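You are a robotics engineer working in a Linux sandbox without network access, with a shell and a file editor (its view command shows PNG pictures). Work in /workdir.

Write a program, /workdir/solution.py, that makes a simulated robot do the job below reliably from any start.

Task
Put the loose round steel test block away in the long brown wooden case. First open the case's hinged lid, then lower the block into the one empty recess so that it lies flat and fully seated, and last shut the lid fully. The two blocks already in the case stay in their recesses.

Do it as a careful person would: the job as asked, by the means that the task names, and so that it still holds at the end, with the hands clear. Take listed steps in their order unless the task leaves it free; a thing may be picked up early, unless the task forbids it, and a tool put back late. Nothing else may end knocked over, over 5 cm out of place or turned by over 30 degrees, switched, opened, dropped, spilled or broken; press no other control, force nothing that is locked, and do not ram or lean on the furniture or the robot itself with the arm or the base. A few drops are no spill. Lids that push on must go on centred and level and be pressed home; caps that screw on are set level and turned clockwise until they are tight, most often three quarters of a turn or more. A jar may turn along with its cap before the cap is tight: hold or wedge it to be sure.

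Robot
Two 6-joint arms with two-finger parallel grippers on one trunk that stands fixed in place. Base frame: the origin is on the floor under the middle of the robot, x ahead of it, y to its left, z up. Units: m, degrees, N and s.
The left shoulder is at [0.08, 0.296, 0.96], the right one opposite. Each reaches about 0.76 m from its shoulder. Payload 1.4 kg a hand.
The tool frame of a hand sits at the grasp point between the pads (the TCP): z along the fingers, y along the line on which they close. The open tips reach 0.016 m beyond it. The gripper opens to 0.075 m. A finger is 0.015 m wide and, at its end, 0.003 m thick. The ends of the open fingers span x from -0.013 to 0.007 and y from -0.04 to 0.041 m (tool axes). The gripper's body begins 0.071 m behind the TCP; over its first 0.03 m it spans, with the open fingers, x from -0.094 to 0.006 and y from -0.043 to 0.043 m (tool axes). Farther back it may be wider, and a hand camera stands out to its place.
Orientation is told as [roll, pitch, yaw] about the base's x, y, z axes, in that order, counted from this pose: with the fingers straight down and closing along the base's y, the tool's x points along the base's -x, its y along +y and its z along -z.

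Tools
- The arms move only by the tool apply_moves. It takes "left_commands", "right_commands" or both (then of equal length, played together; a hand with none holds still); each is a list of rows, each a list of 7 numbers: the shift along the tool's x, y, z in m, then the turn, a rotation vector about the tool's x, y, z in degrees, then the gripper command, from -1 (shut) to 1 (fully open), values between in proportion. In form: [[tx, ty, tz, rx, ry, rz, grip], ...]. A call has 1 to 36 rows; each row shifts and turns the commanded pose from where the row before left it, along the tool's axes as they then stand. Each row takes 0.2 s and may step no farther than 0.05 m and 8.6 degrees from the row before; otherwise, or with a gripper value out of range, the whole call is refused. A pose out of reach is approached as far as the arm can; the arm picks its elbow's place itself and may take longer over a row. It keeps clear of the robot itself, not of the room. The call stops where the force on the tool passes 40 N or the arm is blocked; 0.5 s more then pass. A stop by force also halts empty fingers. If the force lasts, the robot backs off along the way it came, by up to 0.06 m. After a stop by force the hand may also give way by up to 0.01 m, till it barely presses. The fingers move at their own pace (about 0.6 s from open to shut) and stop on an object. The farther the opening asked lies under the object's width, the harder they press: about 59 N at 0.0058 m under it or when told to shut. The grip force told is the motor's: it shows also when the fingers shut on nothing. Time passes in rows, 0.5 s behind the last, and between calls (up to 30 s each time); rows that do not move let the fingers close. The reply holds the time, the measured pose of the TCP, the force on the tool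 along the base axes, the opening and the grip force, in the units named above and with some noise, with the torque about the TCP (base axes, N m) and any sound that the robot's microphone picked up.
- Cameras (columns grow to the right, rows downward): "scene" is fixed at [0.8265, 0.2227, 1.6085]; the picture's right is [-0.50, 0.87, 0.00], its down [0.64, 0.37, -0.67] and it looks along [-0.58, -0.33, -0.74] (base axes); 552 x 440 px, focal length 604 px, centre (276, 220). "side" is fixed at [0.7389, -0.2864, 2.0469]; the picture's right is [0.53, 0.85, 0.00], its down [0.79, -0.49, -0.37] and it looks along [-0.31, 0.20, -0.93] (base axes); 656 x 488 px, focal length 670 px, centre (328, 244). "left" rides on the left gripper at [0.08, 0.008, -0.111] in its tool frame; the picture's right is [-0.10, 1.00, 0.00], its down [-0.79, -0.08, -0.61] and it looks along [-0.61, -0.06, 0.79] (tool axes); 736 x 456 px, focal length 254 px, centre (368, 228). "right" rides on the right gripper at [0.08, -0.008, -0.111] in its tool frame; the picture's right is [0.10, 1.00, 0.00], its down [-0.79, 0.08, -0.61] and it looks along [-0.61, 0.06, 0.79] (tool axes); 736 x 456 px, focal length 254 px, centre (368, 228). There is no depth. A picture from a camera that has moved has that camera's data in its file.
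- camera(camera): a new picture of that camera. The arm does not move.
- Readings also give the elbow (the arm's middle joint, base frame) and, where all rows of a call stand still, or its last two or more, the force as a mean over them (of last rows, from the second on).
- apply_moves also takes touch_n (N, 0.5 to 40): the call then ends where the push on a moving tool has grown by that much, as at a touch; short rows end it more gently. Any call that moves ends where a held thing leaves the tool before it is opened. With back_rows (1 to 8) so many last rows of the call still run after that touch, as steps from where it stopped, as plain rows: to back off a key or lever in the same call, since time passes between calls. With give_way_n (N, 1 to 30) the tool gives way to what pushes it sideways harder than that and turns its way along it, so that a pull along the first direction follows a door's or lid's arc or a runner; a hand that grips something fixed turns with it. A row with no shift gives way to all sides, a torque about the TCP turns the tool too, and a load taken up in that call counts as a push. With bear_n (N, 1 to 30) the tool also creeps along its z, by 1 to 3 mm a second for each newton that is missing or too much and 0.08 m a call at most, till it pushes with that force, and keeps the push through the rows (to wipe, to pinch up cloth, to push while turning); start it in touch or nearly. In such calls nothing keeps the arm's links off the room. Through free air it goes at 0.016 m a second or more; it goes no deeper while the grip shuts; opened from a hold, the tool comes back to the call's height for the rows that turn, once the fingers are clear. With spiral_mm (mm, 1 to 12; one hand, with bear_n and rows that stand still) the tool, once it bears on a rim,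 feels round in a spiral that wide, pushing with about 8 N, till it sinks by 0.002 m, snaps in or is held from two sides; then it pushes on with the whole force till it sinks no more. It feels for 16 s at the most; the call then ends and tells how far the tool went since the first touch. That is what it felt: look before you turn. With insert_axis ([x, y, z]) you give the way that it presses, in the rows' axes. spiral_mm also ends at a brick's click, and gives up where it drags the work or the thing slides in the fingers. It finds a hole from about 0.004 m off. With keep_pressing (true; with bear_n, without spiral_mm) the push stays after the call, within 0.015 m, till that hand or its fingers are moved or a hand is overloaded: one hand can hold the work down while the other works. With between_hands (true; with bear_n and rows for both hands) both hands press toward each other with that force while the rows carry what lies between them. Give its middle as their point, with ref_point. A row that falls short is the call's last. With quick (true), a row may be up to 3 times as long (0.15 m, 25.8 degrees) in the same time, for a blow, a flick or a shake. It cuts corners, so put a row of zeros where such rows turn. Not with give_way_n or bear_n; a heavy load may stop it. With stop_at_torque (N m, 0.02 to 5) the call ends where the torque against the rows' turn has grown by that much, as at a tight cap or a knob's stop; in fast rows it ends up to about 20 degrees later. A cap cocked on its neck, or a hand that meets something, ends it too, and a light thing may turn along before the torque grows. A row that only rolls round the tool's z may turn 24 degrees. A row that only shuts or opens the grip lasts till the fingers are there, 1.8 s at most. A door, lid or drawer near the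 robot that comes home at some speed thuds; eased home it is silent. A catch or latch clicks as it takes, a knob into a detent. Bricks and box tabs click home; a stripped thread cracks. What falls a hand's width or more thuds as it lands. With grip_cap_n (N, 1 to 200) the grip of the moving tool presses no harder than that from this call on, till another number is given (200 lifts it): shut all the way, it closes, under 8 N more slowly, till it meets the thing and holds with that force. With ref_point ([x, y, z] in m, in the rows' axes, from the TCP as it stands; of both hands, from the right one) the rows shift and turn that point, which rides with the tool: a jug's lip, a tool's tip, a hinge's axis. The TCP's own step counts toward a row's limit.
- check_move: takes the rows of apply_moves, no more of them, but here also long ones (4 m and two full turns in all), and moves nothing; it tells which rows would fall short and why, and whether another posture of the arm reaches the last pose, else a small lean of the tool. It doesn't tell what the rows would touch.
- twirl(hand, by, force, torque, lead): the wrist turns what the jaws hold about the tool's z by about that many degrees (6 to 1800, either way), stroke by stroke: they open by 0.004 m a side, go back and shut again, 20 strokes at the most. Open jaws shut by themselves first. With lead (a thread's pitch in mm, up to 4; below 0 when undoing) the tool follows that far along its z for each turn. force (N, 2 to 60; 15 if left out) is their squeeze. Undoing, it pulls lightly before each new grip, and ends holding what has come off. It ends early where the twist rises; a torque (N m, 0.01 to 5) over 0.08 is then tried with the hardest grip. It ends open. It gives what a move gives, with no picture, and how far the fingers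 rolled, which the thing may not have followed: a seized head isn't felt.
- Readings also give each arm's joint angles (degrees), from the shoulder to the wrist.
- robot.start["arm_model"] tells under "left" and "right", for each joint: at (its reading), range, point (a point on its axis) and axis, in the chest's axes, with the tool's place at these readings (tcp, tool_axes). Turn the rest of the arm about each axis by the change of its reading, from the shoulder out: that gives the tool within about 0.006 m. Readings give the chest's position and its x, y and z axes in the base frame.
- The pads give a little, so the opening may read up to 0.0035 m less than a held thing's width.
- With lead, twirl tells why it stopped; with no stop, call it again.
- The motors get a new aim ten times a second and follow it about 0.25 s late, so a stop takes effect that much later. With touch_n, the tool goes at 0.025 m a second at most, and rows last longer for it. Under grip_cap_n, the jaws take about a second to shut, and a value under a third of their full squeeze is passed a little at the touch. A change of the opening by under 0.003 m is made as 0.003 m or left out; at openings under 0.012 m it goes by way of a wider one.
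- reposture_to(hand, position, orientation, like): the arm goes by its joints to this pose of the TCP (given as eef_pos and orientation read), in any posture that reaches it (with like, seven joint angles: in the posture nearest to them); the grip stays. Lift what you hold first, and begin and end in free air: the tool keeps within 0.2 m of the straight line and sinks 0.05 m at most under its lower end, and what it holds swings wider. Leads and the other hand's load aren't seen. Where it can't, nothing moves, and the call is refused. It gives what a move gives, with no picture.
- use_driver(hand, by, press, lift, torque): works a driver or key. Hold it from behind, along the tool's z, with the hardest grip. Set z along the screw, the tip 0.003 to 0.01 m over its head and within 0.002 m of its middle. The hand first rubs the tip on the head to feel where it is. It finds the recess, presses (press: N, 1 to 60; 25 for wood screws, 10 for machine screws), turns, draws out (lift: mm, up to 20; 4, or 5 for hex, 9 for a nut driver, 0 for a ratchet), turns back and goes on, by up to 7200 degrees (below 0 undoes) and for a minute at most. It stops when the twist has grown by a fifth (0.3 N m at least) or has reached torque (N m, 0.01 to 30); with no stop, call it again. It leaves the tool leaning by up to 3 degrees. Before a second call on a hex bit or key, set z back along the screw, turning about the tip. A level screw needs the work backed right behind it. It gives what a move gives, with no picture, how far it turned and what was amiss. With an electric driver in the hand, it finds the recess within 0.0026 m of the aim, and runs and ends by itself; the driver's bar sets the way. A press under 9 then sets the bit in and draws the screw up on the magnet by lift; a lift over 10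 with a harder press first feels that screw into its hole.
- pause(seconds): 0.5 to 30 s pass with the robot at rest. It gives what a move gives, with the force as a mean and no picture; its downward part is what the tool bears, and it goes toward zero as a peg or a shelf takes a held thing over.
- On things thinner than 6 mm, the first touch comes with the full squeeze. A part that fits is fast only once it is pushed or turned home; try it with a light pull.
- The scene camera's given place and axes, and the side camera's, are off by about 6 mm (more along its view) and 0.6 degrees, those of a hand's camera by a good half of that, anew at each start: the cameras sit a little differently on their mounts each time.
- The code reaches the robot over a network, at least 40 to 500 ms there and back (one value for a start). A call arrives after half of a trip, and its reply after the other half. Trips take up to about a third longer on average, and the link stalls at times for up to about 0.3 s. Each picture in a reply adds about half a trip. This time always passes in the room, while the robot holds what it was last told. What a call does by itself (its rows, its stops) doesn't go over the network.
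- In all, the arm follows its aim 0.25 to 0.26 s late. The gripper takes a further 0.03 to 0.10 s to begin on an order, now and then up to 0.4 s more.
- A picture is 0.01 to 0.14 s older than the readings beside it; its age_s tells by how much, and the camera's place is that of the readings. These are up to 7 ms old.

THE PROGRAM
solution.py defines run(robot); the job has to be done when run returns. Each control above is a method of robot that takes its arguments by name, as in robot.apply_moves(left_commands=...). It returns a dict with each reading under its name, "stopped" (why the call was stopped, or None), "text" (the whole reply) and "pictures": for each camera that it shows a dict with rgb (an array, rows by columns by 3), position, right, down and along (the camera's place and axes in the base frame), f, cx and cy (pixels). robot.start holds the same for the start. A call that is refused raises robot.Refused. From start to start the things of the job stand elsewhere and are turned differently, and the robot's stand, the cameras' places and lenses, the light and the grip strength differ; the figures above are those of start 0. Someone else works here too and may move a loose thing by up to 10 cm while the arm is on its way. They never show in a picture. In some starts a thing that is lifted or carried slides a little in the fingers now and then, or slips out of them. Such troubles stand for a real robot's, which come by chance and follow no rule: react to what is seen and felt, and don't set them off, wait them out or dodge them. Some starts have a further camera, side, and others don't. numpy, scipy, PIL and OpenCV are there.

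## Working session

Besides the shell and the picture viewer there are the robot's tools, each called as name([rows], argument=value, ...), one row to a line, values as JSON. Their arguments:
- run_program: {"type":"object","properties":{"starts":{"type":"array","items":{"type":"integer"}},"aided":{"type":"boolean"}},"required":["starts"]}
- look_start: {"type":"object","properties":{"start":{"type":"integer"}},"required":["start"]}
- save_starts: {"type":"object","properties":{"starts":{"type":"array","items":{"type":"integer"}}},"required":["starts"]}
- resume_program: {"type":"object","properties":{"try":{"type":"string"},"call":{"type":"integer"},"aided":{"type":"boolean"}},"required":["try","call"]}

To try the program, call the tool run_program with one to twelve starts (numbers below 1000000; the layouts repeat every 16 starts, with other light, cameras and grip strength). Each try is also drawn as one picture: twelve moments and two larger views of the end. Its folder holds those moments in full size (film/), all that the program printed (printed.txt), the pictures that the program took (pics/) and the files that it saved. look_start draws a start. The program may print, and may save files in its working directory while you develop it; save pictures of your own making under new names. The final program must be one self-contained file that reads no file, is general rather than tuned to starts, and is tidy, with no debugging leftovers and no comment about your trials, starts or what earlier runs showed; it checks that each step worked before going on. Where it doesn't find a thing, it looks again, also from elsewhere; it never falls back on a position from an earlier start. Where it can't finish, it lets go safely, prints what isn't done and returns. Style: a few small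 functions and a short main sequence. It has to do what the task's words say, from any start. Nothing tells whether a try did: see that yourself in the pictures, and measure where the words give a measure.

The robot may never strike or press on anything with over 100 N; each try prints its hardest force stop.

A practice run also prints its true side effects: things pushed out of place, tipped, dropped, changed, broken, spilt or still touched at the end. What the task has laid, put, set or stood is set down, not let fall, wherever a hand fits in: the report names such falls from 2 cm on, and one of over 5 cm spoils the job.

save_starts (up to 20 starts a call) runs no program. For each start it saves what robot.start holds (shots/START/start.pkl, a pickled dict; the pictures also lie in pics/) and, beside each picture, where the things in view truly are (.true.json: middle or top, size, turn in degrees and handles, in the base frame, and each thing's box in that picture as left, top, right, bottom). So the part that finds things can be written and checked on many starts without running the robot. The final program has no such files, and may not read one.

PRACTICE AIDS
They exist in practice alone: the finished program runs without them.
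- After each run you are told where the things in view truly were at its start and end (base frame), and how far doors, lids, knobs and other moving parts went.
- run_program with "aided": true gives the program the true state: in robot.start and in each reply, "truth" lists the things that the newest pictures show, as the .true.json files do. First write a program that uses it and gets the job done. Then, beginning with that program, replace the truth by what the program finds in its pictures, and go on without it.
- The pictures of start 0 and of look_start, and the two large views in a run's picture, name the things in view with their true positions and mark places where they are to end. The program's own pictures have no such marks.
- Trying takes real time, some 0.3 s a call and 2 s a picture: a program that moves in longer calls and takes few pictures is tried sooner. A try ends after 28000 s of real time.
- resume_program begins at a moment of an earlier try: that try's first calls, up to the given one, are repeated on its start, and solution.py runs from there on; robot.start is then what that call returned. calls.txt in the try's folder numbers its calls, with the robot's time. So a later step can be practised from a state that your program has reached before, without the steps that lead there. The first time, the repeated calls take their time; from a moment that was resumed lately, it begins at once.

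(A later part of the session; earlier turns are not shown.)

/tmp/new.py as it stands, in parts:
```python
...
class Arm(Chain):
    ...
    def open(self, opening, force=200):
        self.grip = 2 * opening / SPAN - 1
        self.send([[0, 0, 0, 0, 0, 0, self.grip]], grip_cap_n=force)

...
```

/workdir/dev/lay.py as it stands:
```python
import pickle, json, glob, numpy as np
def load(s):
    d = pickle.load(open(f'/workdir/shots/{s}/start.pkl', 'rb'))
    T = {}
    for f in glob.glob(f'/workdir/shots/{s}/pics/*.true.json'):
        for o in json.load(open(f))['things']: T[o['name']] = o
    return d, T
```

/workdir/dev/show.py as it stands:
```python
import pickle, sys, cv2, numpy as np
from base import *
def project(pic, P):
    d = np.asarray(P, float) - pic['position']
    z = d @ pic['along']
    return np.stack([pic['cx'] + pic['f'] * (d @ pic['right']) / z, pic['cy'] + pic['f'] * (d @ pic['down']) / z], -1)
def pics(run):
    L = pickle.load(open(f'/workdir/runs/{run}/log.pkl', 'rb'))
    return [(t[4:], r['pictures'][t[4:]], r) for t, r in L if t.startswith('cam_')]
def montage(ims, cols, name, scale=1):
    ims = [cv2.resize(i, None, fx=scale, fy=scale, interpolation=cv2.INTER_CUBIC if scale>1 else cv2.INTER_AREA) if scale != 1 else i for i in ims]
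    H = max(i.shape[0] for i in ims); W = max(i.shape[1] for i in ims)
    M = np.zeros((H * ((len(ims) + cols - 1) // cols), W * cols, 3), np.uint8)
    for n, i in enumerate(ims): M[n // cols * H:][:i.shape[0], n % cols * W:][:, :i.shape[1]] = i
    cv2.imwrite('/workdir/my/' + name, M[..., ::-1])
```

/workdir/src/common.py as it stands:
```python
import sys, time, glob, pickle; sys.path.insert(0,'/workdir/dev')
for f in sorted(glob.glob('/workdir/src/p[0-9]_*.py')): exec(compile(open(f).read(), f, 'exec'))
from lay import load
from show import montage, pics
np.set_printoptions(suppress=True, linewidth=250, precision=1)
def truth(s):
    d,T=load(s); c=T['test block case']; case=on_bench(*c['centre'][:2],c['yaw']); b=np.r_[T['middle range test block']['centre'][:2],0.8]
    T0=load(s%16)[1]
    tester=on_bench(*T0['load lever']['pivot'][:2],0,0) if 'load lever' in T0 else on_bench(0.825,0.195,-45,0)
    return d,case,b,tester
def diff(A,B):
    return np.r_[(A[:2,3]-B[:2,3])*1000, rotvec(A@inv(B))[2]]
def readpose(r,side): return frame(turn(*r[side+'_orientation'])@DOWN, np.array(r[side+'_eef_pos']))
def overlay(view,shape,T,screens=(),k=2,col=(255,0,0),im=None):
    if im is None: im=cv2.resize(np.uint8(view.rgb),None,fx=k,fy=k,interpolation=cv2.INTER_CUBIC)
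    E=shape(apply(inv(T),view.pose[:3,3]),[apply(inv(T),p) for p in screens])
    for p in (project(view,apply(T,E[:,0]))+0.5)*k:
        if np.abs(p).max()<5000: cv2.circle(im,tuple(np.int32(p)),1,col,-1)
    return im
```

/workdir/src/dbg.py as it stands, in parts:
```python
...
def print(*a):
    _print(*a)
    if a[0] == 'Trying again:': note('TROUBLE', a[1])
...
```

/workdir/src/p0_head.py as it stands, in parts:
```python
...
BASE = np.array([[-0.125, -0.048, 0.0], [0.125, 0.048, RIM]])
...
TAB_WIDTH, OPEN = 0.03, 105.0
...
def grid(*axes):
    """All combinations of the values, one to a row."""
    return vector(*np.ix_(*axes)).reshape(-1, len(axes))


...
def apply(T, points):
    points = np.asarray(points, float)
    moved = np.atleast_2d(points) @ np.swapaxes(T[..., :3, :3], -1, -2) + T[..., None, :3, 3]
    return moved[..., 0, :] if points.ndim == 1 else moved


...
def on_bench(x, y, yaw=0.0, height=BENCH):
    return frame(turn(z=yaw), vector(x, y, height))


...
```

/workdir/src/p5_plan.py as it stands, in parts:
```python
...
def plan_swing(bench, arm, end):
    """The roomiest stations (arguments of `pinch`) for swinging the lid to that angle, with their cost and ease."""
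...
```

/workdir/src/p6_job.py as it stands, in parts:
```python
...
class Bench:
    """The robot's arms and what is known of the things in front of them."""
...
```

```bash
cd /workdir/src; cat > t_split.py <<'EOF'
exec(open('common.py').read())
from multiprocessing import Pool
np.seterr(over='ignore')
class R: pass
d,case,b,tester=truth(10); r=R(); r.start=d; W=Bench(r)
def ez(a0,a1):
    W.angle=a0; return min([plan_swing(W,a,a1) for a in W.arms],key=lambda p:p[0])[2]
def job(p):
    W.case,W.tester=on_bench(*p[:3]),on_bench(*p[3:],0,0)
    full=ez(0.,OPEN)
    return p,full,((ez(0.,84.),ez(84.,OPEN)) if full<0.2 else None)
P=[(*p,.546,.24) for p in ((.5675,-.1033,21.2),(.569,-.1,20),(.575,-.1,18),(.58,-.09,15),(.58,-.11,25))]
P=[(*p[:3],*tester[:2,3]) for p in P]
rng=np.random.default_rng(1)
while len(P)<85:
    s=rng.choice([0,1,3,4,5,6,7,10,14]); t=truth(s)[3]; p=(rng.uniform(.42,.63),rng.uniform(-.2,.18),rng.uniform(-180,180),*t[:2,3])
    if apply(on_bench(*p[:3]),grid(*BASE.T))[:,1].max()<t[1,3]-.05: P.append(p)
with Pool(2) as pool: Rr=pool.map(job,P)
print('n',len(Rr)-5,'ok',sum(r[1]>=.2 for r in Rr[5:]))
for p,f,sp in Rr[:5]+sorted(Rr[5:],key=lambda r:r[0][2]):
    if sp: print('%.2f %.2f %4.0f t%.2f'%(*p[:3],p[4]),'full %.2f split %.2f %.2f'%(f,*sp))
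EOF
time python3 t_split.py
```

```text
n 80 ok 71
0.57 -0.10   21 t0.23 full -1.20 split 0.65 1.32
0.57 -0.10   20 t0.23 full -0.48 split 0.58 1.25
0.57 -0.10   18 t0.23 full -0.48 split 0.47 1.23
0.58 -0.09   15 t0.23 full -0.48 split -0.48 1.21
0.56 0.03 -168 t0.18 full -0.48 split -0.48 0.54
0.61 0.06    0 t0.23 full 0.17 split 0.23 0.91
0.62 -0.14    4 t0.28 full -0.52 split -0.55 1.00
0.62 -0.07   92 t0.34 full -0.05 split -0.05 1.61
0.62 0.01   99 t0.23 full -0.48 split -0.48 1.41
0.60 0.04  112 t0.34 full -0.35 split -0.35 1.27
0.63 -0.10  126 t0.28 full -0.05 split -0.05 1.74
0.62 -0.15  162 t0.23 full -0.10 split -0.10 0.85
0.55 0.11  167 t0.23 full -0.48 split -0.67 1.22
real	2m18.335s
user	4m11.220s
sys	0m4.399s
```

```bash
cd /workdir; ls src src/bak; wc -l src/p[0-9]_*.py; cmp solution.py src/bak/final2.py && echo same; cat src/build.sh
```

```text
src:
bak
brief.py
build.sh
common.py
data.py
dbg.py
endpics.py
fits.py
ft0.py
ft1.py
ft2.py
hook1.py
hook2.py
hook3.py
hook4.py
hook5.py
hook6.py
new_rest.py
o1.txt
o2.txt
old_p2.txt
oldfit.py
oldfit2.py
p0_head.py
p1_chain.py
p2_find.py
p3_fit.py
p4_arm.py
p5_plan.py
p6_job.py
rep.py
strip.py
t_ang.py
t_angles.py
t_balls.py
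t_blk.py
t_blk2.py
t_block.py
t_block2.py
t_brass.py
t_carry.py
t_cart.py
t_case.py
t_cliff.py
t_conv0.py
t_conv1.py
t_conv2.py
t_conv3.py
t_conv4.py
t_conv5.py
t_conv6.py
t_conv7.py
t_conv8.py
t_cy.py
t_find.py
t_fing.py
t_fit.py
t_fp.py
t_held.py
t_hist.py
t_home.py
t_hue.py
t_insp.py
t_insp2.py
t_insp3.py
t_insp_collect.py
t_l10.py
t_lag.py
t_lag2.py
t_lev.py
t_lev2.py
t_m.py
t_m2.py
t_p10.py
t_pinch.py
t_plan.py
t_plan2.py
t_plan3.py
t_plan4.py
t_play.py
t_reach.py
t_reach2.py
t_rec.py
t_rng.py
t_s10.py
t_s10b.py
t_s10c.py
t_same.py
t_sl2.py
t_slips.py
t_split.py
t_st.py
t_stat.py
t_sv.py
t_sv2.py
t_sw.py
t_tab.py
t_tabsize.py
t_tester.py
t_tester2.py
t_tester3.py
t_tester4.py
t_tester5.py
t_tester6.py
t_track.py
t_ts.py
t_v.py
t_v2.py
t_w.py
t_w2.py
t_wood.py
t_x.py
unused.py
x_collect.py
x_swing.py
zoom.py

src/bak:
final1.py
final2.py
p0_head.py
p1_chain.py
p2_find.py
p3_fit.py
p4_arm.py
p5_plan.py
p6_job.py
  138 src/p0_head.py
   81 src/p1_chain.py
  164 src/p2_find.py
  118 src/p3_fit.py
  118 src/p4_arm.py
  101 src/p5_plan.py
  343 src/p6_job.py
 1063 total
same
cd /workdir/src; cat p[0-9]_*.py dbg.py > ../solution.py; [ "$1" = noside ] && sed -i 's/^NOSIDE = False/NOSIDE = True/' ../solution.py; python3 -m pyflakes ../solution.py 2>/dev/null; python3 -c "import sys; sys.path.insert(0,'/workdir'); import solution"
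```

```bash
cd /workdir/src; cat p0_*.py p1_*.py p2_*.py
```

```text
"""Open the wooden case, seat the loose test block in it and shut the lid.

Poses are 4x4 matrices; lengths are in metres and angles in degrees. The case's frame
lies on the bench under its middle, with x along the case and y toward the hinge.
"""
from collections import namedtuple
from contextlib import suppress
from functools import partial

import cv2
import numpy as np
from numpy.linalg import inv, norm
from scipy.spatial import ConvexHull
from scipy.spatial.transform import Rotation

BENCH = 0.8
UP = np.array([0.0, 0.0, 1.0])
RANDOM = np.random.default_rng(0)

# The case and the block.
FLOOR, RIM, WALL = 0.007, 0.016, 0.003  # heights inside the case, and half a wall's thickness
BASE = np.array([[-0.125, -0.048, 0.0], [0.125, 0.048, RIM]])
LID = np.array([[-0.125, -0.048, RIM], [0.125, 0.048, 0.0325]])
WALLS = np.array([[-0.122, -0.045, -1.0], [0.122, 0.045, 1.0]])
LABEL = np.array([[-0.06, -0.015, 0.0324], [0.06, 0.015, 0.0325]])
HINGE = np.array([0.0, 0.049, RIM])
TAB = np.array([0.0, -0.055, 0.022])
TAB_WIDTH, OPEN = 0.03, 105.0
ABOUT = np.diag([-1.0, -1.0, 1.0, 1.0])  # half a turn on the bench
ON_TAB = np.array([[x, y, 0.022] for x in np.linspace(-0.012, 0.012, 5) for y in (-0.05, -0.054, -0.058)])
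ON_HINGES = np.array([[x, 0.05, RIM] for x in (-0.081, -0.069, 0.069, 0.081)])
RESTS = (0.0, 7.0, 74.0, 78.0, 82.0, 86.0, 90.0, OPEN)  # shut, propped on a block, held by friction, at the stop
RECESSES = np.array([[x, 0.0, FLOOR] for x in (0.0, -0.075, 0.075)])
RADIUS, FACE, THICK = 0.032, 0.0315, 0.012

# Boxes round the bench and the hardness tester (from its lever's pivot), the robot's trunk and a parked arm.
TABLE = ([-0.2, -0.66, 0.0], [1.0, 1.0, BENCH])
LEVER = np.linspace([0.0, -0.03, 0.9], [-0.065, -0.03, 1.012], 6)
TESTER = [([-0.178, 0, 0.8], [0.36, 0.23, 0.95]), ([0.07, 0, 0.8], [0.36, 0.23, 1.5]),
          ([-0.13, -0.01, 1.24], [0.36, 0.23, 1.5]), ([-0.16, 0.017, 0.9], [0.04, 0.213, 1.012]),
          ([-0.163, 0.103, 1.0], [-0.139, 0.127, 1.085]), ([-0.1, 0.077, 1.0], [-0.024, 0.153, 1.3]),
          TABLE, *zip(LEVER - 0.014, LEVER + 0.014)]
TRUNK = [([-0.1, -0.45, 0.0], [0.145, 0.45, 0.89]), ([-0.08, -0.04, 0.8], [0.0, 0.04, 2.0])]
PARKED = ([-0.25, -0.09, -0.14], [0.14, 0.09, 0.4])

# The hand, in the tool's axes.
SPAN, RELEASE = 0.075, 0.072
PAD, TIP = np.array([-0.001, 0.0, 0.009]), np.array([0.0, 0.0, 0.015])
FINGERTIP = np.array([[-0.013, 0, 0.005], [-0.008, 0, 0.016], [0.007, 0, 0.016], [0.007, 0, 0.002]])
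DOWN = np.diag([-1.0, 1.0, -1.0])
FINGER = [(0.0143, -0.004, 0.003), (-0.0035, -0.022, 0.006), (-0.046, -0.07, 0.027), (-0.06, -0.094, 0.027)]
PALM = np.array([[-0.094, -0.045, -0.11], [0.01, 0.045, -0.05]])
PLAY = np.array([0.16, 0.78, 0.42, 0.38, 0.27, 0.25])  # half the dead band that friction gives each joint

# Places to look from, heights of approach, the ease that a route should keep, and full certainty of the hinge's side.
VANTAGES = np.array([[0.33, 0.03, 1.03], [0.33, -0.2, 1.03]])
HOVER, LIFT, NEAR = 0.06, 0.04, 0.018
ROOMY, SURE = 0.4, 10.0

# How far a pose may be off, along and about the base's axes: before and after a first close look, and a resting pose.
ROUGH = np.array([0.012, 0.012, 0.006, 2.5, 2.5, 3.5])
FINE = np.array([0.004, 0.004, 0.004, 1.2, 1.2, 1.2])
RESTING = np.array([0.003, 0.003, 0.0003, 1.2, 1.2, 1.2])


class Trouble(Exception):
    """A step cannot be done as things stand."""


# ---------------------------------------------------------------- geometry

def unit(v):
    return v / norm(v, axis=-1, keepdims=True)


def dot(a, b):
    return np.sum(a * b, axis=-1)


def vector(*parts):
    """Vectors from their components, which are broadcast against each other."""
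    return np.stack(np.broadcast_arrays(*parts), -1).astype(float)


def grid(*axes):
    """All combinations of the values, one to a row."""
    return vector(*np.ix_(*axes)).reshape(-1, len(axes))


def spin(rotvec):
    flat = Rotation.from_rotvec(np.reshape(rotvec, (-1, 3)), degrees=True).as_matrix()
    return flat.reshape(np.shape(rotvec) + (3,))


def rotvec(T):
    return Rotation.from_matrix(T[:3, :3]).as_rotvec(degrees=True)


def turn(x=0.0, y=0.0, z=0.0):
    return spin(vector(0, 0, z)) @ spin(vector(0, y, 0)) @ spin(vector(x, 0, 0))


def frame(R=np.eye(3), at=np.zeros(3), anchor=np.zeros(3)):
    """The pose with axes R whose own point `anchor` lies at `at`."""
    origin = at - np.einsum('...ij,...j', R, anchor)
    T = np.tile(np.eye(4), origin.shape[:-1] + (1, 1)) if origin.ndim > 1 else np.eye(4)
    T[..., :3, :3], T[..., :3, 3] = R, origin
    return T


def apply(T, points):
    points = np.asarray(points, float)
    moved = np.atleast_2d(points) @ np.swapaxes(T[..., :3, :3], -1, -2) + T[..., None, :3, 3]
    return moved[..., 0, :] if points.ndim == 1 else moved


def raised(T, height, up=UP):
    return frame(at=height * up) @ T


def ring(radius, height, count):
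    return apply(frame(turn(z=np.arange(count) * 360 / count)), [radius, 0, height])


def on_bench(x, y, yaw=0.0, height=BENCH):
    return frame(turn(z=yaw), vector(x, y, height))


def lid_frame(angle):
    return frame(turn(x=-np.asarray(angle)), HINGE, HINGE)


def box_distance(T, box, points):
    """How far the points lie outside a box with pose T; negative inside it."""
    low, high = np.asarray(box)
    beyond = np.abs(apply(inv(T), points) - (low + high) / 2) - (high - low) / 2
    return norm(np.maximum(beyond, 0), axis=-1) + np.minimum(beyond.max(-1), 0)


# ---------------------------------------------------------------- the arms

class Chain:
    """Closed-form kinematics and the outer shape of one arm."""

    def __init__(self, start, side):
        model, used = start['arm_model'][side], [0, 1, 3, 4, 5, 6]
        chest = frame(np.array(start['chest axes']).T, np.array(start['chest position']))
        self.at = np.array(model['at'])[used]
        self.low, self.high = np.array(model['range'])[used].T
        self.point = P = apply(chest, np.array(model['point'])[used])
        self.axis = A = unit(np.array(model['axis'])[used] @ chest[:3, :3].T)
        self.rest = chest @ frame(spin(rotvec(np.array(model['tool_axes']).T)), np.array(model['tcp']))
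        wrist, ahead = P[5] + A[5] * dot(P[4] - P[5], A[5]), np.cross(A[1], UP)
        self.wrist = apply(inv(self.rest), wrist)
        self.shoulder = dot(P[1] - P[0], ahead)
        self.upper, self.fore = norm(P[2] - P[1]), norm(P[3] - P[2])
        self.neck = np.array([A[4], np.cross(A[4], A[1])]) @ (P[3] - wrist) * np.sign(A[4] @ ahead)
        self.sign = np.sign([A[0][2], 1, 1, 1, A[4] @ ahead, -A[5] @ self.rest[:3, 2]])
        self.zero = self.posture(self.rest)[0]

    def posture(self, T):
        """Raw joint angles for tool poses T, and points along the arm."""
        wrist, x, z = apply(T, self.wrist), T[..., :3, 0], T[..., :3, 2]
        ahead = unit((wrist - self.point[0]) * [1, 1, 0])
        across = np.cross(UP, ahead)
        roll = unit(np.cross(z, across))
        knuckle = wrist + self.neck[0] * roll + self.neck[1] * np.cross(roll, across)
        shoulder = np.r_[self.point[0, :2], self.point[1, 2]] + self.shoulder * ahead

        def dip(v):
            return np.arctan2(-v[..., 2], dot(v, ahead))

        span = norm(knuckle - shoulder, axis=-1)
        bend = (span ** 2 + self.upper ** 2 - self.fore ** 2) / (2 * span * self.upper)
        lift = dip(knuckle - shoulder) - np.arccos(np.clip(bend, -1, 1))
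        elbow = shoulder + self.upper * (np.cos(lift)[..., None] * ahead - np.sin(lift)[..., None] * UP)
        fore = dip(knuckle - elbow)
        raw = vector(np.arctan2(ahead[..., 1], ahead[..., 0]), lift, fore - lift, dip(roll) - fore,
                     np.arcsin(np.clip(dot(z, across), -1, 1)),
                     np.arctan2(dot(np.cross(roll, x), z), -dot(roll, x)))
        points = [*np.linspace(elbow, knuckle, 6), knuckle + 0.05 * roll, wrist + 0.04 * roll, wrist + 0.07 * roll]
        return np.degrees(raw), np.stack(points, -2)

    def joints(self, T):
        q = self.at + self.sign * (self.posture(T)[0] - self.zero)
        middle = (self.low + self.high) / 2
        return middle + (q - middle + 180) % 360 - 180

    def pose(self, q):
        T = np.eye(4)
        for axis, point, angle in zip(self.axis, self.point, (q - self.at).T):
            T = T @ frame(spin(np.multiply.outer(angle, axis)), point, point)
        return T @ self.rest

    def balls(self, T, opening):
        """Centres and radii of balls that fill the hand and forearm."""
        finger = [(0.003, -0.004, 0.001), (-0.02, -0.004, 0.001), (0, -0.014, 0.006), (-0.028, -0.014, 0.006),
                  (-0.004, -0.029, 0.01), (-0.04, -0.029, 0.01)]
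        finger += [(x, -0.049, 0.015) for x in (-0.009, -0.044, -0.079)]
        hand = [(x, side * (opening / 2 + r), z, r) for x, z, r in finger for side in (-1, 1)]
        hand += [(x, y, -0.072, 0.017) for x, y in grid([-0.009, -0.044, -0.079], [-0.03, 0, 0.03])]
        hand += [(-0.044, 0, z, 0.031) for z in (-0.11, -0.14, -0.17)]
        hand = np.array(hand + [(0.085, 0, -0.116, 0.02), (0.05, 0, -0.112, 0.012), (0.015, 0, -0.11, 0.012)])
        arm = self.posture(T)[1]
        return np.concatenate([apply(T, hand[:, :3]), arm], -2), np.r_[hand[:, 3], np.full(arm.shape[-2], 0.038)]

    def ease(self, T, boxes, opening=SPAN, passing=False):
        """How freely poses T can be taken: 0 at a contact or a joint's limit, 1 with room to spare."""
        centres, radii = self.balls(T, opening)
        pad = apply(T, PAD)[..., None, :]
        if passing:
            centres, radii = np.concatenate([centres, pad + ring(0.024, -0.003, 6)], -2), np.r_[radii, [0.012] * 6]
        wanted = np.clip(0.15 * norm(centres - pad, axis=-1), 0.025 * passing, 0.025)
        q = self.joints(T)
        bend = np.abs(self.posture(T)[0][..., 2])
        ease = np.minimum(np.minimum(q - self.low, self.high - q).min(-1) / 8, (bend - 12) / 25)
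        for place, box in boxes:
            ease = np.minimum(ease, ((box_distance(place, box, centres) - radii) / wanted).min(-1))
        return ease

# ---------------------------------------------------------------- finding things

View = namedtuple('View', 'rgb pose focal centre')


def view_of(picture):
    axes = np.array([picture['right'], picture['down'], picture['along']]).T
    return View(np.float32(picture['rgb']), frame(axes, np.array(picture['position'])), picture['f'],
                np.array([picture['cx'], picture['cy']]) - 0.5)


def project(view, points):
    local = apply(inv(view.pose), points)
    return view.focal * local[..., :2] / np.maximum(local[..., 2:], 1e-3) + view.centre


def sample(image, pixels):
    """The image's values at the pixels; NaN outside it."""
    flat = np.float32(np.clip(pixels, -9, 9999)).reshape(-1, pixels.shape[-2], 2)
    values = cv2.remap(np.float32(image), flat, None, cv2.INTER_LINEAR, borderValue=(np.nan,) * 4)
    return values.reshape(pixels.shape[:-1] + image.shape[2:])


def colours(view, blur=0.8):
    return cv2.GaussianBlur(view.rgb, (0, 0), blur) + 4


def wooden(view):
    """Where the picture shows brown within the robot's reach."""
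    red, green, blue = colours(view).transpose(2, 0, 1)
    rows, columns = np.indices(red.shape)
    eye = view.pose[:3, 3]
    rays = vector(columns - view.centre[0], rows - view.centre[1], view.focal) @ view.pose[:3, :3].T
    reach = norm(eye[:2] + rays[..., :2] * (BENCH + 0.08 - eye[2]) / np.minimum(rays[..., 2:], -1), axis=-1)
    brown = (red - green > 0.06 * red) & (green - blue > np.maximum(0.15 * green, 0.4 * (red - green)))
    return np.uint8(brown & (reach < 0.95))


def average(values):
    return np.nan_to_num(values).mean(-1)


def ramp(values, low, high):
    return np.clip((values - low) / (high - low), 0, 1)


def rater(views, images, probes, judge):
    """Rates places (x, y, yaw) by what `judge` makes of each image's values at the probes."""
    def rate(places):
        points = apply(on_bench(*np.transpose(places)), probes)
        return np.array([judge(sample(image, project(view, points))) for view, image in zip(views, images)])
    return rate


def search(rate, places, steps):
    """The x, y and yaw that rate best, and their rating in the picture that shows them best."""
    around = np.unique(grid(*[[-1, 0, 1]] * 3) * steps, axis=0)
    for shrink in (2, 3, 5, 8, 15, 15):
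        scores = np.hstack([rate(some) for some in np.array_split(places, len(places) // 4000 + 1)])
        order = np.argsort(scores.sum(0))[-8:]
        best, places = places[order[-1]], (places[order, None] + around / shrink).reshape(-1, 3)
    return best, scores[:, order[-1]].max()


def find_tester(fixed, moving):
    """The tester's frame, from the edges of the light bench and the tester's black parts."""
    front, right = grid([-0.19], np.linspace(-0.62, -0.02, 18), [0]), grid(np.linspace(-0.16, 0.2, 9), [-0.65], [0])
    gaps = np.c_[0.012, 0.025, 0.045].T
    inward = np.concatenate([gaps * [1, 0, 0]] * 6 + [gaps * [0, 1, 0]] * 3)
    pairs = [np.r_[front, right][:, None] + np.stack([inward, -inward], 1)]
    for black, gap in [(LEVER[-1], 0.024)] * 2 + [([-0.062, 0.115, 1.08], 0.035), ([-0.151, 0.115, 1.05], 0.02)]:
        pairs.append(black + np.stack([ring(gap, -BENCH, 6), ring(0.005, -BENCH, 6)], 1))
    probes = np.concatenate(pairs).transpose(1, 0, 2).reshape(-1, 3)

    def judge(values):
        light, dark = np.split(values, 2, -1)
        edge = np.clip((light - dark) / (light + dark) / 0.15, -1, 1) * ramp(np.maximum(light, dark), 0.55, 0.75)
        spot = ramp(light, 0.25, 0.55) - ramp(dark, 0.25, 0.55)
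        return average(np.where(np.arange(light.shape[-1]) < len(inward), edge, spot))

    places = grid(np.arange(0.4, 1.0, 0.02), np.arange(0.0, 0.6, 0.02), np.arange(-60, 61, 3))
    robot = grid([0.1], [-0.45, 0, 0.45], [0.5])
    places = places[box_distance(on_bench(*places.T, height=0), TABLE, robot).min(1) > 0]
    for views in (fixed + moving, fixed):
        reds = [colours(view, 1.5)[..., 0] for view in views]
        rate = rater(views, [red / np.percentile(red, 85) for red in reds], probes, judge)
        place, score = search(rate, places, [0.02, 0.02, 2])
        places = place + grid(*[np.arange(-3, 4)] * 3) * [0.008, 0.008, 1]
    if score < 0.15:
        raise Trouble('the bench and the tester are not to be seen')
    return on_bench(*place, height=0)


def wood_overlap(view, wood, angle, places):
    """How well the wood of the case, drawn at each place, covers the wood in the picture."""
    cases, lid = on_bench(*places.T), lid_frame(angle)
    parts = [(grid(*BASE.T), 1), *((recess + ring(RADIUS, THICK, 10), 0) for recess in RECESSES),
             (apply(lid, grid(*LID.T)), 1), (apply(lid, grid(*LABEL.T)), 0)]
    corners = [np.int32(np.clip(project(view, apply(cases, points)), -999, 1999) * 16) for points, _ in parts]
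    label_shows = apply(inv(cases @ lid), view.pose[:3, 3])[:, 2] > LID[1, 2]
    scores = []
    for i in range(len(places)):
        drawn = np.zeros_like(wood)
        for pixels, (_, shade) in zip(corners, parts if label_shows[i] else parts[:-1]):
            cv2.fillConvexPoly(drawn, cv2.convexHull(pixels[i]), shade, shift=4)
        scores.append(2 * cv2.countNonZero(drawn & wood) - cv2.countNonZero(drawn))
    return np.array(scores) / max(wood.sum(), 2000)


def find_case(views):
    """The case's frame, its lid's angle, the rating, and the views shifted so that each shows the case just there."""
    places = grid(np.arange(0.25, 0.85, 0.025), np.arange(-0.45, 0.45, 0.025), np.arange(0, 360, 20))
    woods = [wooden(view) for view in views]
    near_wood = rater(views, woods, ring(0.04, 0.02, 8), average)(places).sum(0)
    places, found = places[np.argsort(near_wood)[-1200:]], []
    for angle in (0.0, 82.0, OPEN):
        rates = [partial(wood_overlap, view, wood, angle) for view, wood in zip(views, woods)]
        place, _ = search(lambda some: [rate(some) for rate in rates], places, [0.025, 0.025, 20])
        own, scores = zip(*(search(lambda some: [rate(some)], place[None], [0.025, 0.025, 6]) for rate in rates))
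        found.append((sum(scores), angle, on_bench(*place), own, scores))
    _, angle, case, own, scores = max(found, key=lambda item: item[0])
    views = [view._replace(pose=case @ inv(on_bench(*place)) @ view.pose) if score > 0.3 else view
             for view, place, score in zip(views, own, scores)]
    return case, angle, max(scores), views


def brass(view, case, probes):
    red, green, blue = colours(view).transpose(2, 0, 1)
    yellow = np.clip((green - blue - np.abs(red - green)) / green, 0, 0.3)
    return average(sample(yellow, project(view, apply(case, probes))))


def right_way_round(views, case):
    """How much better the brass of the shut case's tab and hinges fits this frame than the opposite one."""
    probes = np.r_[ON_TAB, ON_HINGES]
    return sum(brass(view, case, probes) - brass(view, case @ ABOUT, probes) for view in views)


def roundness(values):
    """High where the probes of `find_block` lie round a disc's rim, but not inside the magnifier's black ring."""
    face, within, rim, without, collar, beyond, before, after = np.moveaxis(values.reshape(len(values), 8, -1, 3), 1, 0)
    edge = np.ptp([within, rim, without], axis=0).max(-1) - np.abs(before - after).max(-1)
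    black = ((np.minimum(face, beyond) - collar)[..., 1] > 0.3) & (collar[..., 0] - collar[..., 2] < 0.22)
    red, green, _ = np.moveaxis(face - beyond, -1, 0)
    apart = ramp(np.abs(red - green) + 0.15 * np.abs(green), 0, 0.06)
    wood = face[..., 0] - face[..., 2] > 0.35
    return average(ramp(edge, 0.02, 0.08) * ~black) * (1 - average(black)) * np.sqrt(average(apart * (1 - 0.7 * wood)))


def find_block(views, feet, doubt):
    """The block's frame and its rating, among the given places of its foot, less the doubt about each."""
    rings = [ring(radius, THICK, 24) for radius in (0.024, 0.029, FACE, 0.034, 0.04, 0.05)]
    probes = np.concatenate(rings + [rings[2] @ turn(z=by) for by in (-4.5, 4.5)])
    rate = rater(views, [np.log(colours(view, 0.7)) for view in views], probes, roundness)
    scores = np.hstack([rate(some) for some in np.array_split(np.insert(feet, 2, 0, axis=1), 30)])
    scores = scores.max(0) + 0.15 * (np.median(scores, 0) - scores.max(0)) - doubt
    return frame(at=feet[scores.argmax()]), scores.max()


def find_recess(views, case):
    """The recess that looks least like holding a block."""
    nearby = grid(*[np.linspace(-0.006, 0.006, 7)] * 2, [0])
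    return min(RECESSES, key=lambda recess: find_block(views, apply(case, recess + nearby), 0)[1])
```

```bash
cd /workdir/src; cat p3_*.py p4_*.py p5_*.py
```

```text
# ---------------------------------------------------------------- fitting outlines

def rounded(box, bevel):
    """Corner points of a box with rounded edges."""
    directions = unit(np.delete(grid(*[[-1, 0, 1]] * 3), 13, 0))
    return (grid(*(box + [[bevel], [-bevel]]).T)[:, None] + bevel * directions).reshape(-1, 3)


def finger_parts(opening, sections, margin=0.0):
    """Both fingers between the given cross-sections (z, front edge's x, thickness)."""
    return [np.concatenate([grid([front - margin, 0.006 + margin], [-margin, thick + margin], [z + margin])
                            for z, front, thick in sections]) * [1, side, 1] + [0, side * opening / 2, 0]
            for side in (-1, 1)]


def outline(eye, parts, screens, marks=()):
    """Place, direction and outward normal of points on the outline of convex parts, and of marks, unless hidden."""
    cones, edges = [], list(marks)
    for corners in [*parts, *screens]:
        hull = ConvexHull(np.r_[[eye], corners])
        sides = (hull.simplices == 0).any(1)
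        cones.append(hull.equations[sides])
        ends = hull.points[np.sort(hull.simplices[sides])[:, 1:]] if len(cones) <= len(parts) else []
        for (a, b), plane in zip(ends, cones[-1]):
            count = round(norm(unit(a - eye) - unit(b - eye)) / 0.012)
            edges += [(a + (b - a) * (i + 0.5) / count, unit(b - a), plane[:3]) for i in range(count)]
    edges = np.reshape(edges, (-1, 3, 3))
    for planes in cones:
        edges = edges[(edges[:, 0] @ planes[:, :3].T + planes[:, 3]).max(1) > -1e-6]
    return edges


def case_outline(angle, eye, screens):
    lid = lid_frame(angle)
    edges = outline(eye, [rounded(BASE, 0.0025), apply(lid, rounded(LID, 0.0025))], screens)
    if apply(inv(lid), eye)[2] > LID[1, 2] + 0.03:
        edges = np.r_[edges, outline(eye, [apply(lid, grid(*LABEL.T))], screens) * [[1], [1], [-1]]]
    return edges


def block_outline(eye, screens):
    out = ring(1, 0, 96)
    return outline(eye, [], screens, np.stack([FACE * out + THICK * UP, np.cross(UP, out), out], 1))


def woodiness(view):
    red, green, blue = colours(view).transpose(2, 0, 1)
    return np.minimum(red - green, green - blue + 15) / 8


def shading(view):
    return np.log(colours(view)) / 0.1


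def edge_strength(image, pixels, normals):
    step = np.nan_to_num(sample(image, pixels - normals) - sample(image, pixels + normals))
    return step if image.ndim == 2 else norm(step, axis=-1)


def pixel_outline(view, shape, T, screens):
    """Points of the shape's outline that the picture shows: in its own frame, as pixels, and their normals there."""
    edges = shape(apply(inv(T), view.pose[:3, 3]), [apply(inv(T), part) for part in screens])
    pixels, along, out = (project(view, apply(T, edges[:, 0] + 1e-3 * d)) for d in (0, edges[:, 1], edges[:, 2]))
    normals = unit(along - pixels + 1e-9)[:, ::-1] * [1, -1]
    normals *= np.sign(dot(normals, out - pixels))[:, None]
    seen = ((pixels > 3) & (pixels < np.array(view.rgb.shape[1::-1]) - 4)).all(1)
    return edges[seen, 0], pixels[seen], normals[seen]


def nudged(view, T, change):
    """T shifted, and turned about a point near the fingertips."""
    pivot = apply(view.pose, [0, 0, 0.14])
    return frame(spin(change[..., 3:]), pivot + change[..., :3], pivot) @ T


def snap(view, image, shape, guess, slack, screens, change, reach):
    """Draws the outline of the nudged guess onto the nearest edges; returns the pose and the share found."""
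    for width in [*np.geomspace(reach, 3, 5), 3]:
        points, pixels, normals = pixel_outline(view, shape, nudged(view, guess, change), screens)
        if len(points) < 20:
            return guess, 0.0
        steps = np.arange(-width, width + 0.1, 0.5)
        strength = edge_strength(image, pixels[:, None] + steps[:, None] * normals[:, None], normals[:, None])
        best = (strength * np.exp(-2 * (steps / width) ** 2)).argmax(1)[:, None]
        peak = np.take_along_axis(strength, best, 1)
        crest = np.maximum(strength - 0.6 * peak, 1e-9) * (np.abs(steps - steps[best]) <= 2)
        found = dot(pixels, normals) + crest @ steps / crest.sum(1)
        for _ in range(3):
            poses = nudged(view, guess, change + np.eye(7, 6, -1) * slack / 100)
            now, *nearby = dot(project(view, apply(poses, points)), normals)
            J = (nearby - now) * 100
            weight = (peak[:, 0] > 0.7) / (1 + (5 * (found - now) / width) ** 2) ** 2 / (0.5 * width) ** 2
            pull = J * weight @ (found - now) - change / slack
            change = change + slack * np.linalg.solve(J * weight @ J.T + np.eye(6), pull)
    share = np.mean(np.clip(peak[:, 0] - 0.3, 0, 1) * (np.abs(found - now) < 1.3))
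    return nudged(view, guess, change), share - 0.03 * max(norm(change / slack) - 3, 0) ** 2


def fit(view, image, shape, guess, slack, screens=()):
    """Moves a shape from the guessed pose till its outline lies on the image's edges.

    `slack` says how far the guess may be off along and about each axis.
    Returns the pose and the share of the outline that was found."""
    points, pixels, normals = pixel_outline(view, shape, guess, screens)
    if len(points) < 20:
        return guess, 0.0
    some, reach = slice(0, None, len(points) // 70 + 1), max(2, np.ptp(pixels, axis=0).max() / 60)
    across, starts = np.linspace(-2.8, 2.8, 29), []
    for others in RANDOM.normal(0, 1.1, (80, 4, 1)):
        changes = grid(across, across, *others)
        pixels = project(view, apply(nudged(view, guess, changes * slack), points[some]))
        support = np.clip(edge_strength(image, pixels, reach * normals[some]), -2, 3).mean(1)
        support = support - 0.01 * dot(changes, changes)
        starts.append((support.max(), changes[support.argmax()] * slack))
    starts.sort(key=lambda start: start[0])
    ends = [snap(view, image, shape, guess, slack, screens, change, 4 * reach) for _, change in starts[-10:]]
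    return max(ends, key=lambda end: end[1])

class Arm(Chain):
    """One arm and its camera. Poses are true ones: what the camera shows corrects the motors' readings."""

    def __init__(self, robot, side):
        super().__init__(robot.start, side)
        self.robot, self.side, self.grip, self.mishaps = robot, side, 1.0, 0
        self.update(robot.start)
        self.way = np.zeros(6)
        self.forget()
        view = view_of(robot.start['pictures'][side])
        self.lens, self.lens_errors = inv(self.read) @ view.pose, []
        self.calibrate(view)
        self.home = frame(DOWN, np.r_[self.point[0, :2] + [0.14, 0], 0.99])

    def update(self, reply):
        self.read = frame(turn(*reply[self.side + '_orientation']) @ DOWN, np.array(reply[self.side + '_eef_pos']))
        self.width = reply[self.side + '_grip_width']

    def forget(self):
        """Drops the camera's corrections, which hold only near where they were made."""
        self.aim, self.shift, self.twist = self.read, np.zeros(3), np.eye(3)

    def tool(self):
        return frame(self.twist @ self.read[:3, :3], self.read[:3, 3] + self.shift)

    def joints_for(self, T):
        return self.joints(frame(self.twist.T @ T[..., :3, :3], T[..., :3, 3] - self.shift))

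    def send(self, rows, **options):
        for first in range(0, len(rows), 36):
            reply = self.robot.apply_moves(**{self.side + '_commands': rows[first:first + 36]}, **options)
            self.update(reply)
            if reply['stopped']:
                self.aim = self.read
                self.mishaps += 'left the tool' not in reply['stopped']
                raise Trouble(reply['stopped'])
            if 'out of reach' in reply['text']:
                self.aim = self.read if np.any(rows[0][:6]) else frame(self.read[:3, :3], self.aim[:3, 3])
                return

    def sag(self):
        """How far the joints hang behind their aim, beyond their dead band."""
        return np.clip(self.joints(self.aim) - self.joints(self.read) - PLAY * self.way, -5, 5)

    def drive(self, goals, stride, sag=None):
        """Runs the joints through the goals, allowing for their sag and for the dead band wherever one turns round."""
        q, sag, aims = self.joints(self.read), self.sag() if sag is None else sag, []
        for goal in goals:
            moves = np.abs(goal - q) > 0.08
            self.way = np.where(moves, np.sign(goal - q), self.way)
            before, q = q, np.where(moves, goal, q)
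            aims += [before + sag + PLAY * self.way, q + sag + PLAY * self.way]
        rows = []
        for aim in self.pose(np.clip(aims, self.low + 0.5, self.high - 0.5)):
            step = inv(self.aim) @ aim
            count = int(np.ceil(max(norm(step[:3, 3]) / stride, norm(rotvec(step)) / 7) - 0.01))
            for i in range(count):
                part = rotvec(step) / count
                rows.append([*map(float, np.r_[spin(-i * part) @ step[:3, 3] / count, part]), self.grip])
            self.aim = aim if count else self.aim
        self.send(rows)

    def move(self, goal, within=0.0015):
        """A short straight move, repeated till the readings show the goal; an empty hand does not insist at a touch."""
        free, insist = self.sag(), 5 if self.holds_block() else 0.6
        for _ in range(4):
            step = inv(self.tool()) @ goal
            if norm(apply(step, PAD) - PAD) < within and norm(rotvec(step)) < 1.5:
                break
            shares = np.linspace(0, 1, int(norm(step[:3, 3]) / 0.02) + 2)[1:, None]
            way = self.tool() @ frame(spin(shares * rotvec(step)), shares * step[:3, 3])
            self.drive(self.joints_for(way), 0.012, np.clip(self.sag(), free - insist, free + insist))

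    def check_at(self, goal, within):
        if norm(apply(self.tool(), PAD) - apply(goal, PAD)) > within:
            self.mishaps += 1
            raise Trouble(f'the {self.side} hand did not get there')

    def sweep(self, goal):
        """A move that is straight in the joints."""
        q = self.joints(self.read)
        self.drive(np.linspace(q, goal, int(np.abs(goal - q).max() / 4) + 2)[1:], 0.035)

    def open(self, opening, force=200):
        self.grip = 2 * opening / SPAN - 1
        self.send([[0, 0, 0, 0, 0, 0, self.grip]], grip_cap_n=force)

    def holds_block(self):
        return self.grip < 0 and abs(self.width - 2 * RADIUS) < 0.006

    def calibrate(self, view):
        """Measures how the camera sits on its mount from where the fingertips show."""
        view = view._replace(pose=self.lens)
        tips, rest = finger_parts(self.width, FINGER[:2]), finger_parts(self.width, FINGER[1:], 0.0003)
        darkness = -np.log(colours(view)[..., 0]) / 0.15
        T, share = fit(view, darkness, lambda eye, _: outline(eye, tips, rest), np.eye(4), np.repeat([0.005, 0.3], 3))
        if share > 0.85:
            self.lens_errors.append(apply(T, PAD) - PAD)

    def look(self):
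        view = view_of(self.robot.camera(camera=self.side)['pictures'][self.side])
        if self.grip > 0 and len(self.lens_errors) < 5:
            self.calibrate(view)
        error = np.median(self.lens_errors, 0) if self.lens_errors else np.zeros(3)
        return view._replace(pose=self.tool() @ frame(at=-error) @ self.lens)

    def screens(self):
        """What hides things from the hand's camera."""
        parts = finger_parts(self.width, FINGER[:2], 0.002) + finger_parts(self.width, FINGER[1:], 0.002)
        block = apply(self.tool(), PAD) + np.r_[ring(0.035, -0.013, 16), ring(0.035, 0.006, 16)]
        return [apply(self.tool(), part) for part in [*parts, grid(*PALM.T)]] + [block] * self.holds_block()

    def correct(self, known, seen):
        """Corrects the readings so that a thing seen at one pose comes to lie at its known pose."""
        tool = known @ inv(seen) @ self.tool()
        self.shift, self.twist = tool[:3, 3] - self.read[:3, 3], tool[:3, :3] @ self.read[:3, :3].T

# ---------------------------------------------------------------- planning

def plan_route(arm, goal, boxes):
    """Poses from here to the goal and their ease: the joints' straight way, bowed by random trials."""
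    line = arm.pose(np.linspace(arm.joints(arm.tool()), arm.joints(goal), 25))
    waves = np.sin(np.pi * np.outer(np.linspace(0, 1, 25), [1, 2, 3])) / [1, 2, 3]
    bow = np.zeros((1, 3, 3))
    for size in np.geomspace(0.1, 0.005, 16):
        bows = np.r_[bow, bow + RANDOM.normal(0, size, (24, 3, 3))]
        routes = frame(at=waves @ bows) @ line
        ease = arm.ease(routes, boxes, passing=True)
        best = (np.exp(-4 * ease).mean(1) + 0.3 * norm(bows, axis=(1, 2))).argmin()
        bow = bows[best, None]
    return routes[best], ease[best]


def pinch(angle, gap, flip, tilt, skew):
    """Poses in the case's frame that hold the lid's tab by its ends, or stand `gap` off; and how well they hold it.

    The tab turns between the very tips of the fingers, whose corners have to clear the lid's front."""
    lid, attack = lid_frame(angle), np.radians(tilt + angle)
    R = spin(np.expand_dims(skew, -1) * lid[..., :3, 1]) @ turn(x=tilt) @ turn(z=90 + flip) @ DOWN
    inward = np.einsum('...ij,...i', R, lid[..., :3, 1])
    out = np.minimum(TAB[1], LID[0, 1] - 0.001 - (inward @ (FINGERTIP - TIP).T).max(-1))
    stagger = TAB_WIDTH / 2 * np.sin(np.radians(np.abs(skew)))
    at = apply(lid, vector(0, out, TAB[2] - stagger * np.cos(attack))[..., None, :])[..., 0, :]
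    hold = np.minimum(2 - np.abs(stagger * np.sin(attack)) / 0.004, (out + 0.064) / 0.004)
    near = np.minimum(gap, NEAR)
    return frame(R, at + vector(0, -0.6 * near, near), TIP + vector(0, 0, gap - near)), np.where(gap > 0, 2, hold)


def plan_swing(bench, arm, end):
    """The roomiest stations (arguments of `pinch`) for swinging the lid to that angle, with their cost and ease."""
    case, boxes = bench.case, bench.boxes(arm)
    angles, gaps = np.pad(np.linspace(bench.angle, end, 12), 2, 'edge'), np.r_[HOVER, NEAR, np.zeros(12), NEAR, HOVER]
    styles = grid([0, 180], np.arange(-90, 91, 5), np.arange(-30, 31, 6))
    T, hold = pinch(angles, gaps, *styles.T[..., None])
    ease = np.minimum(hold, arm.ease(case @ T, boxes + [(case, BASE), (case @ lid_frame(angles), LID)], 0.045))
    twist = np.interp(styles[:, 1:2] + angles, [0, 50, 140, 155, 185], [0.2, 0, 0, 0.06, 0.5])
    twist += np.abs(styles) @ [[1e-4], [0], [1 / 150]]
    costs = np.exp(np.where(gaps == HOVER, 1, 0) - 3 * ease) + 1000 * (ease < 0.1) + twist * (gaps == 0)
    change = np.abs(styles[:, None] - styles)
    jumps = change ** 2 @ [0, 2e-4, 6e-4] + 1e6 * (change > [0, 15, 6]).any(-1)
    total, routes = costs[:, 0], np.arange(len(styles))[:, None]
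    for cost in costs.T[1:]:
        before = (total + jumps).argmin(1)
        total, routes = (total + jumps).min(1) + cost, np.c_[routes[before], np.arange(len(styles))]
    route = routes[total.argmin()]
    return total.min() + 2 * arm.mishaps, np.c_[angles, gaps, styles[route]], ease[route, np.arange(len(route))].min()


def arc(stations):
    """Poses that carry the tab through the stations: to just short of the open lid's stop, or slowly right home."""
    angles = stations[:, 0]
    if angles[-1]:
        steps = np.r_[angles[0] + 4:90:4.5, 90:100]
    else:
        steps = np.r_[angles[0] - 4:14:-4.5, min(angles[0], 14):4:-1, 4:-4:-0.4]
    rising = stations[np.argsort(angles)].T
    return pinch(steps, *(np.interp(steps, rising[0], column) for column in rising[1:]))[0]


def best_grasps(bench, arm, blocks, angle):
    """For each tilt of the hand and each pose of the block: the roomiest grasp and its ease."""
    tilts, headings = np.array([0, 10, 20, 30, 35, 40, 45, 50])[:, None, None], np.arange(0, 360, 10)
    height = 0.0015 + 0.01 * np.sin(np.radians(tilts + 45))
    T = blocks[:, None] @ frame(turn(y=-tilts, z=headings) @ DOWN, height[..., None] * UP, PAD)
    boxes, pads = bench.boxes(arm, angle), apply(T, PAD + grid([-0.007, 0.007], [-0.039, 0.039], [0]))
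    gap = bench.clearance(pads - 0.007 * UP).min(-1)
    sight = np.linspace(apply(raised(T, LIFT), arm.lens[:3, 3]), apply(T, PAD), 12)
    in_sight = box_distance(bench.case @ lid_frame(angle), LID, sight).min(0) / 0.02 - 0.5
    ease = np.min([arm.ease(T, boxes, 0.07), arm.ease(raised(T, LIFT), boxes), 0.2 + gap / 0.008, in_sight], axis=0)
    best = ease.argmax(2)[..., None]
    return np.take_along_axis(T, best[..., None, None], 2)[:, :, 0], np.minimum(ease.max(2), 1) - tilts[..., 0] / 500


Carry = namedtuple('Carry', 'ease arm pick place goal')


def plan_carries(bench, block, goals, angle):
    """For each goal, the roomiest way to lay the block level there from the given pose, with the lid at that angle."""
    options = []
    for arm in bench.arms:
        for T, ease in zip(*best_grasps(bench, arm, np.array([block, *(frame(at=goal) for goal in goals)]), angle)):
            options.append([Carry(min(ease[0], ease[i]) - 0.1 * arm.mishaps, arm, T[0], T[i], goal)
                            for i, goal in enumerate(goals, 1)])
    return [max(ways, key=lambda way: way.ease) for ways in zip(*options)]


def plan_carry(bench, angle):
    """The block's next trip, with the lid at that angle: into the recess, or to a spot from which that is easier."""
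    foot, recess = bench.block[:3, 3], apply(bench.case, bench.recess)
    ways = plan_carries(bench, bench.block, [recess], OPEN) if angle else []
    if not ways or ways[0].ease < 0.5:
        spots = bench.spots(0.04, 0.06)
        spots = spots[(box_distance(bench.case, BASE, spots) > 0.07) & (norm(spots - foot, axis=1) > 0.04)]
        spots = spots[np.argsort(norm(spots - foot, axis=1))[:48:2]]
        onwards = plan_carries(bench, frame(at=recess), spots, OPEN)
        for there, onward in zip(plan_carries(bench, bench.block, spots, angle), onwards):
            ways.append(there._replace(ease=min(there.ease, onward.ease) - 0.1 - 0.5 * norm(there.goal - foot)))
    return max(ways, key=lambda way: way.ease)
```

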